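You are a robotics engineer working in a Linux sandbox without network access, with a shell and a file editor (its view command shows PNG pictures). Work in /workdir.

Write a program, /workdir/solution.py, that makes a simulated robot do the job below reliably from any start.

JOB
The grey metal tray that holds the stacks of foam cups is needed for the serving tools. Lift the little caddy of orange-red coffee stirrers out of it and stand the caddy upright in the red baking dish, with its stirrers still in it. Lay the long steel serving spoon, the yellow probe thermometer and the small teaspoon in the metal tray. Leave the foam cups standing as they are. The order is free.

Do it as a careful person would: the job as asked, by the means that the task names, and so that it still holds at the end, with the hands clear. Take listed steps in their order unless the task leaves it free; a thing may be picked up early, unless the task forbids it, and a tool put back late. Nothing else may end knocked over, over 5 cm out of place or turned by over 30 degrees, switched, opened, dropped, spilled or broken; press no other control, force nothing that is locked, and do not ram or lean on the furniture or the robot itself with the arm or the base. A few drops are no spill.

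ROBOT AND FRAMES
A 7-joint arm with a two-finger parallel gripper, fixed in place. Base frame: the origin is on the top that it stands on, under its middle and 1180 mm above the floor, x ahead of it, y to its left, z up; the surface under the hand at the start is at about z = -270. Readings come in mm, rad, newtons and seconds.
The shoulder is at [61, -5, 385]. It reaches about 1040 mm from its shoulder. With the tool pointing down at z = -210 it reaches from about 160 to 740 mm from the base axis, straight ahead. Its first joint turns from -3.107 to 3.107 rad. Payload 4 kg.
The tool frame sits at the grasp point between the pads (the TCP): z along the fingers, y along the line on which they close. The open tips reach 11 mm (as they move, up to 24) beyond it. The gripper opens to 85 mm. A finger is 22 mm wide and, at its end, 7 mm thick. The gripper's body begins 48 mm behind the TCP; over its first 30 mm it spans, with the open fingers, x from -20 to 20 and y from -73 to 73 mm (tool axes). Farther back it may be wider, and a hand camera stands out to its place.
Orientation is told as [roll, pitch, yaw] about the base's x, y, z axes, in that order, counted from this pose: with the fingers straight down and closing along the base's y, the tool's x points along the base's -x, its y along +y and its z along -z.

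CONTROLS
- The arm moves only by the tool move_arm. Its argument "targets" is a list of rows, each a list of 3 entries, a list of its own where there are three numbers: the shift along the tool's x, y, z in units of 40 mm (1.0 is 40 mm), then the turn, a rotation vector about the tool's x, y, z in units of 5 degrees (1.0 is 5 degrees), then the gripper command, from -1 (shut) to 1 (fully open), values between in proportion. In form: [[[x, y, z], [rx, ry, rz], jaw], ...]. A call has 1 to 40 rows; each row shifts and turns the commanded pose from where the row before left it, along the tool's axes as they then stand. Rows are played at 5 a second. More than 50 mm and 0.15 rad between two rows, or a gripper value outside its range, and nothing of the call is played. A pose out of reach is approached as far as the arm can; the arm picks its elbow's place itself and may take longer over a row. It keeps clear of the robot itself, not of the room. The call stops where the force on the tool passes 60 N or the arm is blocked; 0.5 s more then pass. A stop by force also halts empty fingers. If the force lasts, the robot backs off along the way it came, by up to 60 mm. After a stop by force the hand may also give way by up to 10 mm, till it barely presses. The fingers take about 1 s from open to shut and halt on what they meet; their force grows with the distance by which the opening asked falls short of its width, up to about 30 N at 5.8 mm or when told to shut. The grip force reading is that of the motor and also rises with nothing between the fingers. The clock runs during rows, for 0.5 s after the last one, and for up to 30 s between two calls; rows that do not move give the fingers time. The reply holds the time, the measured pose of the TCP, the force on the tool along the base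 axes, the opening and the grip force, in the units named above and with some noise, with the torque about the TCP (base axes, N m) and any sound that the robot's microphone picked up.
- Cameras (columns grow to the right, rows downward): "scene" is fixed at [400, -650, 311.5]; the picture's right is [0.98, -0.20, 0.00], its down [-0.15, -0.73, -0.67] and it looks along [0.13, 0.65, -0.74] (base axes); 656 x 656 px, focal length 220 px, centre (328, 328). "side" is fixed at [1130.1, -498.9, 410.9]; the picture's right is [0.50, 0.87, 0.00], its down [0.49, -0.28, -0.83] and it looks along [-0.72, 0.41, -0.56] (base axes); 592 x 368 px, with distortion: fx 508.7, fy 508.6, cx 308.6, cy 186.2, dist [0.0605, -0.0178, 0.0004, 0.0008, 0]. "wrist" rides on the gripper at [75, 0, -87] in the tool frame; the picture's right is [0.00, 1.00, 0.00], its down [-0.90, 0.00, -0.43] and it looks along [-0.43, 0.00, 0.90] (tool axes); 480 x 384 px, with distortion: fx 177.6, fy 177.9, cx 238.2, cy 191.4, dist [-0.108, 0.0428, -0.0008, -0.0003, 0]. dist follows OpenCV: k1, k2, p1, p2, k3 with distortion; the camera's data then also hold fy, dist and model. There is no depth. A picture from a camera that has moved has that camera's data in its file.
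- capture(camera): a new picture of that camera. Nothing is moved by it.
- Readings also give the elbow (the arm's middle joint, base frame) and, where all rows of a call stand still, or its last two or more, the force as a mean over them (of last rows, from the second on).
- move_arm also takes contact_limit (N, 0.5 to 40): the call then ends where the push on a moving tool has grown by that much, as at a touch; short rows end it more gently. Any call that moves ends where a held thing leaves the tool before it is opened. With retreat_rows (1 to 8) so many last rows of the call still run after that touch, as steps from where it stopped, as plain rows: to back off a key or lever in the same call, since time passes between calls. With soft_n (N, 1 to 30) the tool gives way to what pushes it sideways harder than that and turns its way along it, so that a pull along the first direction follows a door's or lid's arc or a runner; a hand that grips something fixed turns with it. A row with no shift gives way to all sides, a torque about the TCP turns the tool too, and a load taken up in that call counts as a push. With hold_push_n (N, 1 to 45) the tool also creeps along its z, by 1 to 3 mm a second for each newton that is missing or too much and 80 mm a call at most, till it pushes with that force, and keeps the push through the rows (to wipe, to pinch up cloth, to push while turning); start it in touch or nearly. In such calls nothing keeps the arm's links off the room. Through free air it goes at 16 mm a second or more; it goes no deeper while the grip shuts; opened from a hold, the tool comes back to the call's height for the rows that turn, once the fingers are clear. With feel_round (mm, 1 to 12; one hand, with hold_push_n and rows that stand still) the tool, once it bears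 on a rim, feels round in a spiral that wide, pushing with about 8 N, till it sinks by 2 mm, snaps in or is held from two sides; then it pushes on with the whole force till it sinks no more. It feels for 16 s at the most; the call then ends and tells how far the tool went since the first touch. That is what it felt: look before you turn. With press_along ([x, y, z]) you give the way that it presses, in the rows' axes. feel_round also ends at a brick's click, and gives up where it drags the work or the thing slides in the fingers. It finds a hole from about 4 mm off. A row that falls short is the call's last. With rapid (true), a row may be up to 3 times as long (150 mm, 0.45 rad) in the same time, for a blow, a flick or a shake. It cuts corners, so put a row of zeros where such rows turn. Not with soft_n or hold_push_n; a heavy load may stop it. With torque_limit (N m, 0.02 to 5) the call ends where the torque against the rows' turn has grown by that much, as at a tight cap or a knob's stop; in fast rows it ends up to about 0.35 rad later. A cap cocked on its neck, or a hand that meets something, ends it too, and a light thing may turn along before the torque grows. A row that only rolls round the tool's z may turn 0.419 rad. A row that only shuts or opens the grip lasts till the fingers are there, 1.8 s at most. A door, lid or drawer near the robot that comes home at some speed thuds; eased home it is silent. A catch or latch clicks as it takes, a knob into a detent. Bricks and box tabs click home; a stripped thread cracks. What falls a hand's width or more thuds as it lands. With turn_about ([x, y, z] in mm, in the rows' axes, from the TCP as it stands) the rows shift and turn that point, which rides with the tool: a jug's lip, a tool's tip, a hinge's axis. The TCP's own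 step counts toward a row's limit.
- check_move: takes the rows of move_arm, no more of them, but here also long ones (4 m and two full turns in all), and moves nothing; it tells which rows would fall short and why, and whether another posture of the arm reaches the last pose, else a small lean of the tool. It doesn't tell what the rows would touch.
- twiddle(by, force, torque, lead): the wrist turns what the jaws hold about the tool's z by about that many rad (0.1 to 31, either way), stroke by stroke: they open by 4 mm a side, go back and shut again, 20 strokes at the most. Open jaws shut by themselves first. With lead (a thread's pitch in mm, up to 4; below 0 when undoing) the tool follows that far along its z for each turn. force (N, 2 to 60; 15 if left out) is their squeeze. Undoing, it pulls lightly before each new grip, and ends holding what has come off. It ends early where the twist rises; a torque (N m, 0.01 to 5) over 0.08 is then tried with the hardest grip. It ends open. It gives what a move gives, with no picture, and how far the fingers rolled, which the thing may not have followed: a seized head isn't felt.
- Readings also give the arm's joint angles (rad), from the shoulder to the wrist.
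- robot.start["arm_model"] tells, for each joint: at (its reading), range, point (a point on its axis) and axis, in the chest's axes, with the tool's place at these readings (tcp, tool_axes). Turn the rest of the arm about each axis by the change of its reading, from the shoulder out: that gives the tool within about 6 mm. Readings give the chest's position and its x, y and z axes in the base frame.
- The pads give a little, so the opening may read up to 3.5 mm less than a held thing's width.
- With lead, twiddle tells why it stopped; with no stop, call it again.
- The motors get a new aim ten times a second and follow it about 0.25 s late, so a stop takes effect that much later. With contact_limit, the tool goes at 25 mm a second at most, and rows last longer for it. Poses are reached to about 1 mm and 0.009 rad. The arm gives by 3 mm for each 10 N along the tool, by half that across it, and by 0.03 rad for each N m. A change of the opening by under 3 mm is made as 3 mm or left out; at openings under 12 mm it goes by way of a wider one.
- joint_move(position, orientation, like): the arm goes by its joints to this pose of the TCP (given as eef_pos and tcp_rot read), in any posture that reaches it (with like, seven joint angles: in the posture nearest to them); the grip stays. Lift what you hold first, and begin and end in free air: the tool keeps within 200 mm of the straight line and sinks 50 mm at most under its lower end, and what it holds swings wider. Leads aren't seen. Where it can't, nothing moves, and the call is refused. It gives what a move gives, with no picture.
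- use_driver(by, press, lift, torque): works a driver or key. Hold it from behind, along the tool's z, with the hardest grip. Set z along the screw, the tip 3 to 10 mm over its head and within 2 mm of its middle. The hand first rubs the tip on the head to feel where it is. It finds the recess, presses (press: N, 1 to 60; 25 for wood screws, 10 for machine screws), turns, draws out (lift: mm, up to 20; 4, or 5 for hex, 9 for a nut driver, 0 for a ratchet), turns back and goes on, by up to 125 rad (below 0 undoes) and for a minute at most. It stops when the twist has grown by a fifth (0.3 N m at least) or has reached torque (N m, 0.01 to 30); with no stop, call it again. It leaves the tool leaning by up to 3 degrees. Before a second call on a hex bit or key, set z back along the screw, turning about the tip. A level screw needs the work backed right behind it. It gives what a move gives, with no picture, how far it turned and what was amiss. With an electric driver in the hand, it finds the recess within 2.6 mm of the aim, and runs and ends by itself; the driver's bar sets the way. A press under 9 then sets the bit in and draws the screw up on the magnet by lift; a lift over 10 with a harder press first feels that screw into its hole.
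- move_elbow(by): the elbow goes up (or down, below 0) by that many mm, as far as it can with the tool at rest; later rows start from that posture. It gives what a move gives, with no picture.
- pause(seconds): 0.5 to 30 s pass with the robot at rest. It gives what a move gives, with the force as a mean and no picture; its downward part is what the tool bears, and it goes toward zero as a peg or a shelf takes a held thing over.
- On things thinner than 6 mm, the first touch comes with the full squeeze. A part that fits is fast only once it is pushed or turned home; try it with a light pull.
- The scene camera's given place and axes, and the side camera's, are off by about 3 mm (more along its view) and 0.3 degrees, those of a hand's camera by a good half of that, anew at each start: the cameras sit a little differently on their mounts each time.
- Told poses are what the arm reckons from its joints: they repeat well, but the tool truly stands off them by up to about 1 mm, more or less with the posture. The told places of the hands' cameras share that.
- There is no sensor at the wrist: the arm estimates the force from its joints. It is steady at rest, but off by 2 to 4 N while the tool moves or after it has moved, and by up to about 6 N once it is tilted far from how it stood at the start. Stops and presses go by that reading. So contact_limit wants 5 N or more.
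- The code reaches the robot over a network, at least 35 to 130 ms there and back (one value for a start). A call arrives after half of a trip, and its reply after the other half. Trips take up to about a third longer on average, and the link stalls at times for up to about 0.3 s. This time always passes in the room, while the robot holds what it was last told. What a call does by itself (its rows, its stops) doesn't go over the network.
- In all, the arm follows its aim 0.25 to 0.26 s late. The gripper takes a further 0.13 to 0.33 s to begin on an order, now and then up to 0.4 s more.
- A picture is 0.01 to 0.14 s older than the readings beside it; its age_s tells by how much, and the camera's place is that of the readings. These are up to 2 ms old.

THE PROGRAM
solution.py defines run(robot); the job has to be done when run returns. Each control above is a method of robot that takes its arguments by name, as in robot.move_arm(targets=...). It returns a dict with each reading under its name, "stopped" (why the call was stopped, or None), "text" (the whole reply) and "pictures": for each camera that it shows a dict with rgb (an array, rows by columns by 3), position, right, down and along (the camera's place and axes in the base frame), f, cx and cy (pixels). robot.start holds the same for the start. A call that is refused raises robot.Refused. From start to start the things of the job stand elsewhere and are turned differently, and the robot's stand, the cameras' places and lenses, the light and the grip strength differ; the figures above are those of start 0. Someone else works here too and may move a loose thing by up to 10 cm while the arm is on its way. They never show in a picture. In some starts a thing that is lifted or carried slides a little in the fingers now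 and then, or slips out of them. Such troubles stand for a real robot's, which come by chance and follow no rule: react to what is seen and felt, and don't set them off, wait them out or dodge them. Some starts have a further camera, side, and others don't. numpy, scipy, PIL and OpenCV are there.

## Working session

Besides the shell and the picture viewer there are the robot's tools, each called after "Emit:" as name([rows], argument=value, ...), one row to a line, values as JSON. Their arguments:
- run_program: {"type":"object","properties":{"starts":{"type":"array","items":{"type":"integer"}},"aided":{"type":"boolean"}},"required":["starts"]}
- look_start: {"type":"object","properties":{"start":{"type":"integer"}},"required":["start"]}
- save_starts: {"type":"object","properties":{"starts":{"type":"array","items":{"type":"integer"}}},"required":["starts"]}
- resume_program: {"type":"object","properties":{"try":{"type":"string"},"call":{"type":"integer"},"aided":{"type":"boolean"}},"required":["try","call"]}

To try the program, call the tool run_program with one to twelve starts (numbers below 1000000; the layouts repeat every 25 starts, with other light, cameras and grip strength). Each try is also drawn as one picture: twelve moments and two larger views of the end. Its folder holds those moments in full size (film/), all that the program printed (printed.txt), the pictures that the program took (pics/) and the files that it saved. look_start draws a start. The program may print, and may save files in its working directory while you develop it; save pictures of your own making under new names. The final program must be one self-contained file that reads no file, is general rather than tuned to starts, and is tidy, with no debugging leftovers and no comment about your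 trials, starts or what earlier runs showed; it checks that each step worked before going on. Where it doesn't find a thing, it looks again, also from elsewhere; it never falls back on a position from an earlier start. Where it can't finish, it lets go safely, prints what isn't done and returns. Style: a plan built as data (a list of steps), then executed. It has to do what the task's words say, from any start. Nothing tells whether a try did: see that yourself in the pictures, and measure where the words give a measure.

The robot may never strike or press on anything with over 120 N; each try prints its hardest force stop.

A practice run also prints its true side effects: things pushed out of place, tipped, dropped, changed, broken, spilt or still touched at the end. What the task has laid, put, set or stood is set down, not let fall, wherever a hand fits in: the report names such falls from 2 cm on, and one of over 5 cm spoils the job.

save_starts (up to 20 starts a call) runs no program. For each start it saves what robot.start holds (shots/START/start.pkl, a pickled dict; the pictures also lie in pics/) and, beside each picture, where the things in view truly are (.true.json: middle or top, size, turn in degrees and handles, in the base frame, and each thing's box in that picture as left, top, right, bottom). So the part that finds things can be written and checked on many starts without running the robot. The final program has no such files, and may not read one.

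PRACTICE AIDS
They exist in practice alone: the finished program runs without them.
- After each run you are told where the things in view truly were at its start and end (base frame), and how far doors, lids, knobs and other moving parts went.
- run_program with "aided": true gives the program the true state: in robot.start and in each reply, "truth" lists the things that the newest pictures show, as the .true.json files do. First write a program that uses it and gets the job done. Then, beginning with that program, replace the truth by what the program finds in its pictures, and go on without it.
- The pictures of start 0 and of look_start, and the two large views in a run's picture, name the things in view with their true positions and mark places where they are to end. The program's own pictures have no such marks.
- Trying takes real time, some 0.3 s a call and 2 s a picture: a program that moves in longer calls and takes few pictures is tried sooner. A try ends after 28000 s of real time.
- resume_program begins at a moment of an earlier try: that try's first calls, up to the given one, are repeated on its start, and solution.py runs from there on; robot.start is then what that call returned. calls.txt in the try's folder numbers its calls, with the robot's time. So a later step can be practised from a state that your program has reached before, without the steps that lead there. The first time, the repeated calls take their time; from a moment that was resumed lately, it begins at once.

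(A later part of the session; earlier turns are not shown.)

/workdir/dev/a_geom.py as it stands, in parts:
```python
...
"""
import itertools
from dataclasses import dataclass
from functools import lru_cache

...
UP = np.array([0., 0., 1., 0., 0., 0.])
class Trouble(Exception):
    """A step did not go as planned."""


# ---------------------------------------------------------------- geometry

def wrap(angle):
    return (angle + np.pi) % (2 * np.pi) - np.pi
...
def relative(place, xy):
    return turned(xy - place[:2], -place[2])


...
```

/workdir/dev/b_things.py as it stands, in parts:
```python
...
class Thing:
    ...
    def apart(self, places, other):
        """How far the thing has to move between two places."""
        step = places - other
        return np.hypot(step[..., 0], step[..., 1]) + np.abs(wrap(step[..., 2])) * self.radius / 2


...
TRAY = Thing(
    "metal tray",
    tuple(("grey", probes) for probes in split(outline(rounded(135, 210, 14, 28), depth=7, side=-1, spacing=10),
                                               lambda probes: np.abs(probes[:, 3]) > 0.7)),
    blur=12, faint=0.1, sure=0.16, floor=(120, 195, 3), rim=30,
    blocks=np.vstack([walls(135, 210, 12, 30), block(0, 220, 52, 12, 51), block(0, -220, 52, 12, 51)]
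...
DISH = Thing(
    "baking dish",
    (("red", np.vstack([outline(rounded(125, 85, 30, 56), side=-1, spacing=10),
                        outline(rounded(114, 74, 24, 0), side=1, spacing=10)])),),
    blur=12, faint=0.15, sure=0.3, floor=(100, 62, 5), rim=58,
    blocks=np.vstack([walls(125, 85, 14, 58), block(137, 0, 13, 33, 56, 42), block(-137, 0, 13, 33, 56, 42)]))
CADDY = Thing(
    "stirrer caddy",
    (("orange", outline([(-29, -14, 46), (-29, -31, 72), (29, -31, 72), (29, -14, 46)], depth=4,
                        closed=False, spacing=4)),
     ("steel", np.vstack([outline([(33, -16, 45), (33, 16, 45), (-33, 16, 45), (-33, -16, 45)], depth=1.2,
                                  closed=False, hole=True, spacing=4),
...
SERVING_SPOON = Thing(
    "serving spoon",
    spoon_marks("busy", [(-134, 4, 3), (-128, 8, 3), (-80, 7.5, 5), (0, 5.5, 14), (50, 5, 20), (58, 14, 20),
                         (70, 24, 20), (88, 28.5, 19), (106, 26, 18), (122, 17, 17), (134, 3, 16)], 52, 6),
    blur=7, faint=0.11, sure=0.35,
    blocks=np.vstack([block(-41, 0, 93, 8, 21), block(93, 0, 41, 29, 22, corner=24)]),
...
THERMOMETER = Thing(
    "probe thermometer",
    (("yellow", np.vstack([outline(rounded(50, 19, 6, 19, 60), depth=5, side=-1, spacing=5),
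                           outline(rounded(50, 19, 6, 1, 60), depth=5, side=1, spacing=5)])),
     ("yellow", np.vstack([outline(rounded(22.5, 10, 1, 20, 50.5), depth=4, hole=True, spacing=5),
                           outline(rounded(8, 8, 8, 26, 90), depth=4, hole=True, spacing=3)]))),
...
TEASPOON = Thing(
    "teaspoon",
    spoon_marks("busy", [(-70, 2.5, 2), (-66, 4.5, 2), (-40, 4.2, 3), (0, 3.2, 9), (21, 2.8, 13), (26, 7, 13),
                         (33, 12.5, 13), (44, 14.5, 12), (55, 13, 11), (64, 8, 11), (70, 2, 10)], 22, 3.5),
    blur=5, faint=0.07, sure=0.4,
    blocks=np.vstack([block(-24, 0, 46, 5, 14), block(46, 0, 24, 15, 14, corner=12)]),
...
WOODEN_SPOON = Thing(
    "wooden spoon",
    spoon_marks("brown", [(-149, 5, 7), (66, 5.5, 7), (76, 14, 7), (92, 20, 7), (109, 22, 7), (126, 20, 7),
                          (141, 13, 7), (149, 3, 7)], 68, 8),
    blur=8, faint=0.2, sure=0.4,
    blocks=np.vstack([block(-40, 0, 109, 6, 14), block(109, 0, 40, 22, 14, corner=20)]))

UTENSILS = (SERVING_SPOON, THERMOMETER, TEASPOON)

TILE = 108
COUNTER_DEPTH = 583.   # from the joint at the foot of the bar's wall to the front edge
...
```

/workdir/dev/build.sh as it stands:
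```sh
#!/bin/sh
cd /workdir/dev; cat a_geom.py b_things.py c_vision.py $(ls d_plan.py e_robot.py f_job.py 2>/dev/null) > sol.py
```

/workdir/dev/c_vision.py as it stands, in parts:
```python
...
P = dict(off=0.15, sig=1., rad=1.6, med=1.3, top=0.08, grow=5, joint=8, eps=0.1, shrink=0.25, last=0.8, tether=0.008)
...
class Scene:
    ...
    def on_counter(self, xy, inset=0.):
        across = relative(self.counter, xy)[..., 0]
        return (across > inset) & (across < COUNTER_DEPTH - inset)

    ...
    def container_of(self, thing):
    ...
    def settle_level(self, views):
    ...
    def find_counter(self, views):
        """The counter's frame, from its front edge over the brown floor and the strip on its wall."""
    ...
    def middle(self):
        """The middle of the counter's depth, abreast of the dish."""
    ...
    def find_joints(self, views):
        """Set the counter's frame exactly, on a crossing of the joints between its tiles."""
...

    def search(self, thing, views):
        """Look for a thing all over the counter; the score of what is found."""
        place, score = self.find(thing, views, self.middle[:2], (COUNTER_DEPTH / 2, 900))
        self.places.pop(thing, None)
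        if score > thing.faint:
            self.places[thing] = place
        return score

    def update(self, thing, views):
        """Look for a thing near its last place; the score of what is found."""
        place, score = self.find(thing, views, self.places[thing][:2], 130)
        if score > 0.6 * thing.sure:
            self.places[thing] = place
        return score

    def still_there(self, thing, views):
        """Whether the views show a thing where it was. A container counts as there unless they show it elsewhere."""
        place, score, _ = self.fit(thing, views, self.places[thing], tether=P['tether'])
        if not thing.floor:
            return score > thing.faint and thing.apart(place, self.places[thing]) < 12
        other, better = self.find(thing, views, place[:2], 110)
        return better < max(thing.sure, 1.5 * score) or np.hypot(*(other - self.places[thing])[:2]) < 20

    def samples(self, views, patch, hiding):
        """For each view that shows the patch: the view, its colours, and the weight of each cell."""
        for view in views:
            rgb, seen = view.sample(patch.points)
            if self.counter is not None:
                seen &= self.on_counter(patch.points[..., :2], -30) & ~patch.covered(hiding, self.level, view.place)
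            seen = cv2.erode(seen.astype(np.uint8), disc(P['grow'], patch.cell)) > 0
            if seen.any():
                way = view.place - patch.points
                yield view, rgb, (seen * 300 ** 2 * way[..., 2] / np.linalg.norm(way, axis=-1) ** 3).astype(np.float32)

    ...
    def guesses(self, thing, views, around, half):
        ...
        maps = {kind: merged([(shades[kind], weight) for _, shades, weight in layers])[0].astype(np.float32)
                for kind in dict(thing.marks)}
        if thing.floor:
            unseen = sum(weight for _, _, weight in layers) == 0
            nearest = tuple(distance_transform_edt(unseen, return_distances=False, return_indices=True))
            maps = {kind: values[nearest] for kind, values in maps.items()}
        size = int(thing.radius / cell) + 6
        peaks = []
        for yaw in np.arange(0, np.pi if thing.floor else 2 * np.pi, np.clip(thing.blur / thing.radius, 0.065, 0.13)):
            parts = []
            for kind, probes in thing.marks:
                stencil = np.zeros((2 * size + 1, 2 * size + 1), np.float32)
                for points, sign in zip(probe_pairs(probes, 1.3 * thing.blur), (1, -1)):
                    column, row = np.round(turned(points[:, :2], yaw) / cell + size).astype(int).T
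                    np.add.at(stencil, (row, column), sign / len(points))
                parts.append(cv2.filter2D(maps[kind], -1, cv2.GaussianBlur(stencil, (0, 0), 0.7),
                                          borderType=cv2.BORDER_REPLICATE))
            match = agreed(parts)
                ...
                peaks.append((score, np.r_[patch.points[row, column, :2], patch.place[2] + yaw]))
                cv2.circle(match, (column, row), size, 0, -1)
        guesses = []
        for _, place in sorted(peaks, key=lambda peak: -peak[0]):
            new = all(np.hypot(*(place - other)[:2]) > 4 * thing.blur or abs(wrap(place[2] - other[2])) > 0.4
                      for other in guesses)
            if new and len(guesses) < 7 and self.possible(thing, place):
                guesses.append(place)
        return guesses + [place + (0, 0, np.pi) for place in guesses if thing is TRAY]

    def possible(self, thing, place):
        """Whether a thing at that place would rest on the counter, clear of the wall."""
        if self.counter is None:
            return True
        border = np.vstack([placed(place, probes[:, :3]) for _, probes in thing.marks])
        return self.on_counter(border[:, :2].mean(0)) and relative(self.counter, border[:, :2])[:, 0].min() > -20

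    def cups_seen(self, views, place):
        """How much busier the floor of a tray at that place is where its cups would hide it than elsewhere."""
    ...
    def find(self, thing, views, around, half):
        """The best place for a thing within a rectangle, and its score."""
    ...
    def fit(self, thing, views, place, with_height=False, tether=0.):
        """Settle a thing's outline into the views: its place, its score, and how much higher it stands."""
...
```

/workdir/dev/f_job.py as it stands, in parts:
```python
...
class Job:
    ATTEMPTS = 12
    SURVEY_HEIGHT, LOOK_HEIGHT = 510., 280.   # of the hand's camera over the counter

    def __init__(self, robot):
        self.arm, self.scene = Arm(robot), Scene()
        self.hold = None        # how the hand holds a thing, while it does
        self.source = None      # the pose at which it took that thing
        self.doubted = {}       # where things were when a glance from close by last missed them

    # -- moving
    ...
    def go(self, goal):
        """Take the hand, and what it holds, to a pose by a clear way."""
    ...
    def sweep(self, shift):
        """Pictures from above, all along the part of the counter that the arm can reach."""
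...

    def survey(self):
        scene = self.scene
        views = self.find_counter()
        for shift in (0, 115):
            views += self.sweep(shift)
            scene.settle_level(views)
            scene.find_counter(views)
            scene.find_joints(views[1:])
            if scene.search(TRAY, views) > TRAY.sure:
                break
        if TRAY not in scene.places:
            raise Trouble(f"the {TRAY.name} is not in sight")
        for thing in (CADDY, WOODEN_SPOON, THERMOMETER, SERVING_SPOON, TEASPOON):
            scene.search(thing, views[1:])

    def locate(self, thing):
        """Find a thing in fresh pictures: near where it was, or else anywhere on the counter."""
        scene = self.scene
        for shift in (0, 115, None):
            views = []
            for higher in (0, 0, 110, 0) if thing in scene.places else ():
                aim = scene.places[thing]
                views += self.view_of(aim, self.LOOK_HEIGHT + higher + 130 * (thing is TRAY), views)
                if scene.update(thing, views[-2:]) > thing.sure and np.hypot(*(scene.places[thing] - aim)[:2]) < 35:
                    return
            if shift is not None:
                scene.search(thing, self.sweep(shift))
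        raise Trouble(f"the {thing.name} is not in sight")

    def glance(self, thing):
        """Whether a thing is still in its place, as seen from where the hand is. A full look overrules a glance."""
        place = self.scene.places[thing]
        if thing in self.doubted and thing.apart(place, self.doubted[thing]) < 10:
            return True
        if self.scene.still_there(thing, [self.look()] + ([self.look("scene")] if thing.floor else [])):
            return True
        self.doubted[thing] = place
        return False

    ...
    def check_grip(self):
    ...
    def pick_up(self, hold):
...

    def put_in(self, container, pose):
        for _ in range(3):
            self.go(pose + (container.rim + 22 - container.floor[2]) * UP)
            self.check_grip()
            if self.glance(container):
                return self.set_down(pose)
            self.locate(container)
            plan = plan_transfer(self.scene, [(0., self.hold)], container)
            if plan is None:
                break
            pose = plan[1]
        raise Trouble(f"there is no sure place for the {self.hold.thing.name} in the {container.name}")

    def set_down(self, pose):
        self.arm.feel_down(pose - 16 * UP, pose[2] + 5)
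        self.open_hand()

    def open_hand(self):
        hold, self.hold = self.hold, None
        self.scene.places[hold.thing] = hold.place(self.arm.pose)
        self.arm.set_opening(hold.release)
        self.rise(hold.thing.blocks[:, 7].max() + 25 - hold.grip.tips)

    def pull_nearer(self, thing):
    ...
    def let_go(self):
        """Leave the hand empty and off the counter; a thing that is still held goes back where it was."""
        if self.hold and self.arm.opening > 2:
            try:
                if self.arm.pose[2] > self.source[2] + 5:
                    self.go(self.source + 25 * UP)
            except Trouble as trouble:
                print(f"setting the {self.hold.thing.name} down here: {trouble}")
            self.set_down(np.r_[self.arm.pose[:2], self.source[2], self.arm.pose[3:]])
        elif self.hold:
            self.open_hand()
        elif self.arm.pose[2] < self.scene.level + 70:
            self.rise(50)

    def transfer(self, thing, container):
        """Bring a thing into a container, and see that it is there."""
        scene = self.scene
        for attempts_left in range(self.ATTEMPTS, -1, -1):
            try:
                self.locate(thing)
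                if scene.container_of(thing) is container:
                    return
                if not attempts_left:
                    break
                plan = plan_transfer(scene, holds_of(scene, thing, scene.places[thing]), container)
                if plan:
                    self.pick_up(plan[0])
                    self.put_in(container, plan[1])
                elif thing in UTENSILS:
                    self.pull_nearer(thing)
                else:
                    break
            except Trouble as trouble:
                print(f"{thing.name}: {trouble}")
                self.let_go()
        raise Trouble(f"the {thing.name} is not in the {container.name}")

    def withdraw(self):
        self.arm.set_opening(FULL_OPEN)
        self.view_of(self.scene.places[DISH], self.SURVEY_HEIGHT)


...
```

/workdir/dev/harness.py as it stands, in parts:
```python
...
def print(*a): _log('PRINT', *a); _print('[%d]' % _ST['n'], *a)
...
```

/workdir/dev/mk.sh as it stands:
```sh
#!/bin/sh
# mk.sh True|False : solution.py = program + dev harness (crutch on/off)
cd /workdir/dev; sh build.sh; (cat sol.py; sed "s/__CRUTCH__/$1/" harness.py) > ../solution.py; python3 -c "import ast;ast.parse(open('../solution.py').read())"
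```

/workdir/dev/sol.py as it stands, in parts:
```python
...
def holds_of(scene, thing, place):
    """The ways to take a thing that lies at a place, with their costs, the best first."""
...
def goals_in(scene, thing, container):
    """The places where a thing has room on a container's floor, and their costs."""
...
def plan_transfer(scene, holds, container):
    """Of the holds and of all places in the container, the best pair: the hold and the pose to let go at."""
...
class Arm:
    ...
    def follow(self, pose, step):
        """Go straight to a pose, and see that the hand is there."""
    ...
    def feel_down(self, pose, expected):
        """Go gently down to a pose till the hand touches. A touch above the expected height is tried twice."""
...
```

View /tmp/m.png

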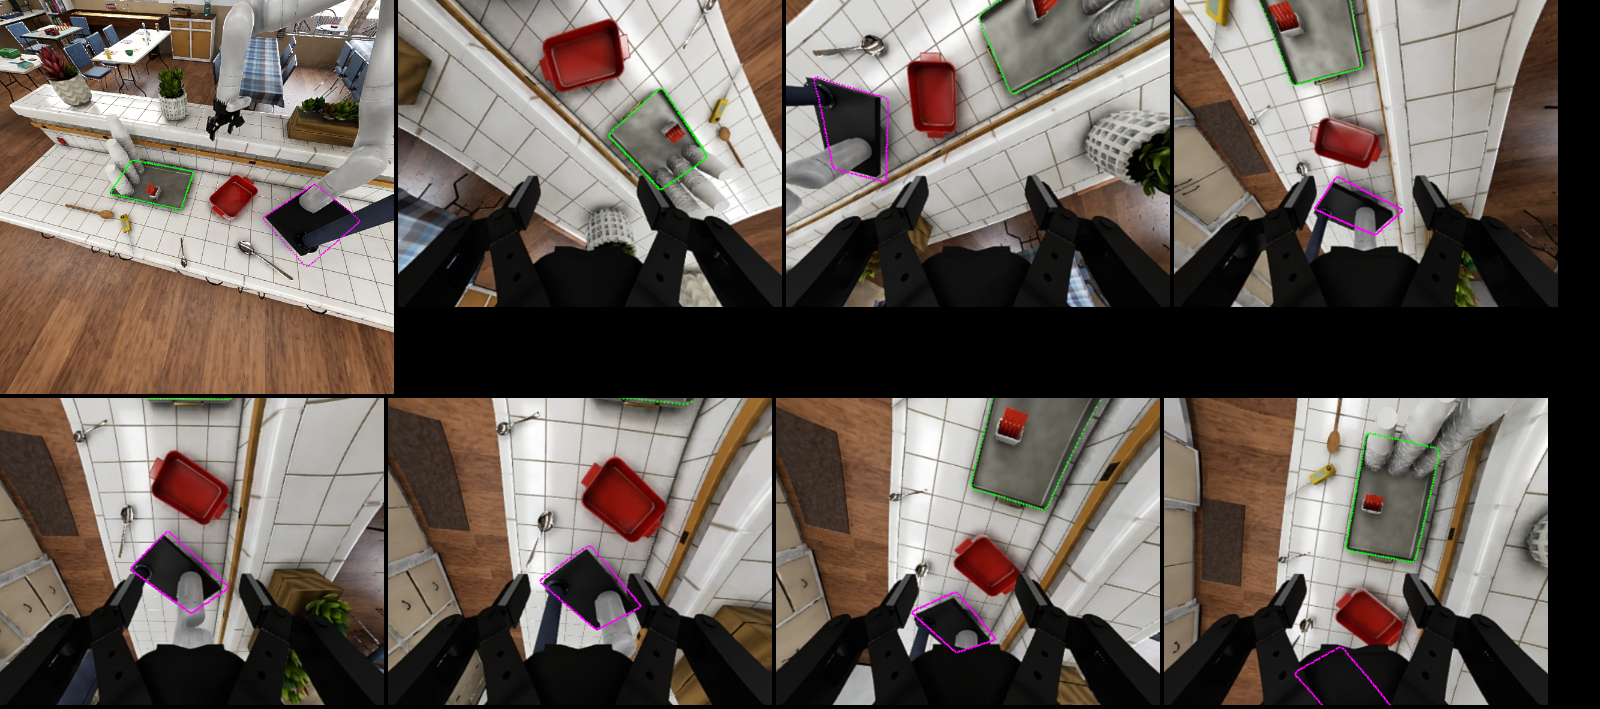

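```bash
cd /workdir/dev; python3 - <<'E'
s=open('c_vision.py').read()
a=s.index('    def search(self');b=s.index('    def samples(')
s=s[:a]+'''    def search(self, thing, views):
        """Look for a thing all over the counter; the score of what is found."""
        guesses = self.guesses(thing, views, self.middle[:2], (COUNTER_DEPTH / 2, 900))
        if thing is TRAY:
            fits = [self.fit(thing, views, place + (0, 0, turn)) for place in guesses for turn in (0, np.pi)]
            fits = [(place, score + 0.5 * self.cups_seen(views, place)) for place, score, _ in fits]
        else:
            fits = [self.fit(thing, views, place)[:2] for place in guesses]
        place, score = max(fits, key=lambda found: found[1], default=(None, 0.))
        if score > thing.faint:
            self.places[thing] = place
        return score

    def update(self, thing, views):
        """Look for a thing near its last place; the score of what is found."""
        place, score = self.find(thing, views, self.places[thing][:2], 130)
        if score > 0.6 * thing.sure:
            self.places[thing] = place
        return score

    def still_there(self, thing, views):
        """Whether the views show a thing where it was. A container counts as there unless they show it elsewhere."""
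        place, score, _ = self.fit(thing, views, self.places[thing], tether=P['tether'])
        if not thing.floor:
            return score > thing.faint and thing.apart(place, self.places[thing]) < 12
        other, better = self.find(thing, views, place[:2], 110)
        return better < max(thing.sure, 1.5 * score) or np.hypot(*(other - self.places[thing])[:2]) < 20

'''+s[b:]
s=s.replace('''        for yaw in np.arange(0, np.pi if thing.floor else 2 * np.pi, np.clip(thing.blur / thing.radius, 0.065, 0.13)):
''','''        yaws = np.arange(0, np.pi if thing.floor else 2 * np.pi, np.clip(thing.blur / thing.radius, 0.065, 0.13))
        if thing is TRAY and TRAY in self.places:
            yaws = self.places[TRAY][2] - patch.place[2] + np.linspace(-0.65, 0.65, 21)
        for yaw in yaws:
''')
s=s.replace('''        return guesses + [place + (0, 0, np.pi) for place in guesses if thing is TRAY]
''','''        return guesses
''')
s=s.replace('''would rest on the counter, clear of the wall."""''','''would rest on the counter, clear of the wall and of the robot's stand."""''')
s=s.replace('''        return self.on_counter(border[:, :2].mean(0)) and relative(self.counter, border[:, :2])[:, 0].min() > -20
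''','''        middle = border[:, :2].mean(0)
        return (self.on_counter(middle) and np.hypot(*middle) > 200
                and relative(self.counter, border[:, :2])[:, 0].min() > -20)
''')
open('c_vision.py','w').write(s)

s=open('f_job.py').read()
a=s.index('    def survey(self');b=s.index('    def locate(')
s=s[:a]+'''    def survey(self):
        """Find all things; the caddy has to be seen in the tray before the hand may go below the cups' tops."""
        scene = self.scene
        views = self.find_counter()
        for shift in (0, 115, -60):
            views += self.sweep(shift)
            scene.settle_level(views)
            scene.find_counter(views)
            scene.find_joints(views[1:])
            scene.places = {DISH: scene.places[DISH]}
            score = scene.search(TRAY, views)
            scene.search(CADDY, views[1:])
            if score > TRAY.sure and CADDY in scene.places and scene.container_of(CADDY) is TRAY:
                break
        if score < TRAY.sure:
            raise Trouble(f"the {TRAY.name} is not in sight")
        for thing in LOOSE_THINGS:
            scene.search(thing, views[1:])

'''+s[b:]
s=s.replace('''                scene.search(thing, self.sweep(shift))
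        raise Trouble(f"the {thing.name} is not in sight")''','''                scene.search(thing, self.sweep(shift))
        raise NotFound(f"the {thing.name} is not in sight")''')
a=s.index('    def put_in(self');b=s.index('    def open_hand(')
s=s[:a]+'''    def put_in(self, container, pose):
        above = (container.rim + 22 - container.floor[2]) * UP
        for _ in range(3):
            self.go(pose + above)
            self.check_grip()
            if self.glance(container):
                self.arm.feel_down(pose - 16 * UP, pose[2] + 5)
                if self.arm.pose[2] < pose[2] + self.scene.doubt + 8:
                    return self.open_hand()
                self.arm.follow(pose + above, 8)
            self.locate(container)
            plan = plan_transfer(self.scene, [(0., self.hold)], container)
            if plan is None:
                break
            pose = plan[1]
        raise Trouble(f"there is no sure place for the {self.hold.thing.name} in the {container.name}")

'''+s[b:]
s=s.replace('''            self.set_down(np.r_[self.arm.pose[:2], self.source[2], self.arm.pose[3:]])
        elif self.hold:
            self.open_hand()
''','''            self.arm.feel_down(np.r_[self.arm.pose[:2], self.source[2] - 16, self.arm.pose[3:]], self.source[2] + 5)
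        if self.hold:
            self.open_hand()
''')
a=s.index('    def transfer(self');b=s.index('    def withdraw(')
s=s[:a]+'''    def is_in(self, thing, container):
        self.locate(thing)
        if self.scene.container_of(thing) is container and not self.glance(container):
            self.locate(container)
        return self.scene.container_of(thing) is container

    def carry(self, thing, container):
        scene = self.scene
        plan = plan_transfer(scene, holds_of(scene, thing, scene.places[thing]), container)
        if plan:
            self.pick_up(plan[0])
            self.put_in(container, plan[1])
        elif thing in UTENSILS and len(goals_in(scene, thing, container)[0]):
            self.pull_nearer(thing)
        else:
            raise Trouble(f"the hand has no room to bring the {thing.name} into the {container.name}")

    def transfer(self, thing, container):
        """Bring a thing into a container, and see that it is there. A trouble that repeats calls for a new look round."""
        troubles = Counter()
        for attempts_left in range(self.ATTEMPTS, -1, -1):
            try:
                if self.is_in(thing, container):
                    return
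                if not attempts_left or max(troubles.values(), default=0) >= self.REPEATS:
                    break
                self.carry(thing, container)
            except Trouble as trouble:
                print(f"{thing.name}: {trouble}")
                self.let_go()
                troubles[str(trouble)] += self.REPEATS / 2 if isinstance(trouble, NotFound) else 1
                if troubles[str(trouble)] >= self.REPEATS and isinstance(trouble, NotFound):
                    break
                if troubles[str(trouble)] == 2:
                    self.look_round()
        raise Trouble(f"the {thing.name} is not in the {container.name}")

'''+s[b:]
s=s.replace('''    def glance(self''','''    def look_round(self):
        """Take note of all things that now clearly lie elsewhere."""
        scene, views = self.scene, self.sweep(50)
        for thing, old in list(scene.places.items()):
            place, score = scene.find(thing, views, old[:2], 130)
            if score > max(thing.sure, 1.5 * scene.fit(thing, views, old, tether=P['tether'])[1]):
                scene.places[thing] = place

    def glance(self''')
s=s.replace("    ATTEMPTS = 12\n","    ATTEMPTS, REPEATS = 12, 5                 # for each thing, and with one and the same trouble\n")
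open('f_job.py','w').write(s)
s=open('a_geom.py').read()
s=s.replace("import itertools\n","import itertools\nfrom collections import Counter\n")
s=s.replace('''    """A step did not go as planned."""
''','''    """A step did not go as planned."""


class NotFound(Trouble):
    """A thing shows nowhere on the counter."""
''')
open('a_geom.py','w').write(s)
s=open('b_things.py').read()
s=s.replace("UTENSILS = (SERVING_SPOON, THERMOMETER, TEASPOON)\n","UTENSILS = (SERVING_SPOON, THERMOMETER, TEASPOON)\nLOOSE_THINGS = (WOODEN_SPOON, THERMOMETER, SERVING_SPOON, TEASPOON)\n")
open('b_things.py','w').write(s)
E
python3 - <<'E'
s=open('/workdir/dev/f_job.py').read()
old=s[s.index("    def transfer(self"):s.index("    def withdraw(")]
new='''    def transfer(self, thing, container):
        """Bring a thing into a container, and see that it is there. A trouble that repeats calls for a look round."""
        troubles = Counter()
        for attempts_left in range(self.ATTEMPTS, -1, -1):
            try:
                if self.is_in(thing, container):
                    return
                if attempts_left:
                    self.carry(thing, container)
            except Trouble as trouble:
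                print(f"{thing.name}: {trouble}")
                self.let_go()
                troubles[str(trouble)] += 1
                if troubles[str(trouble)] >= (2 if isinstance(trouble, NotFound) else self.REPEATS):
                    break
                if troubles[str(trouble)] == 2:
                    self.look_round()
        raise Trouble(f"the {thing.name} is not in the {container.name}")

'''
open('/workdir/dev/f_job.py','w').write(s.replace(old,new))
E
cd /workdir/dev; sh mk.sh False; python3 e1.py '00[78]*,010_start5*' tray update,confirm v=2
```

```text
metal tray confirm                 n 36 wrong 0 true min 0.08 med 0.22 | false med 0.06 max 0.12 | margin 0.02 | err max (   4   11    1)
       008_start44 85 0.08 (   0   -0   -0) false 0.05 (  -0   45   11)
       010_start53 119 0.10 (   1   -0   -0) false 0.07 (   4  -46   -0)
metal tray update                  n  1 wrong 0 true min 0.44 med 0.44 | false med 0.12 max 0.12 | margin 0.33 | err max (   3    1    0)
       008_start35 61 0.44 (   3    1   -0) false 0.12 (  13 -243    4)
```

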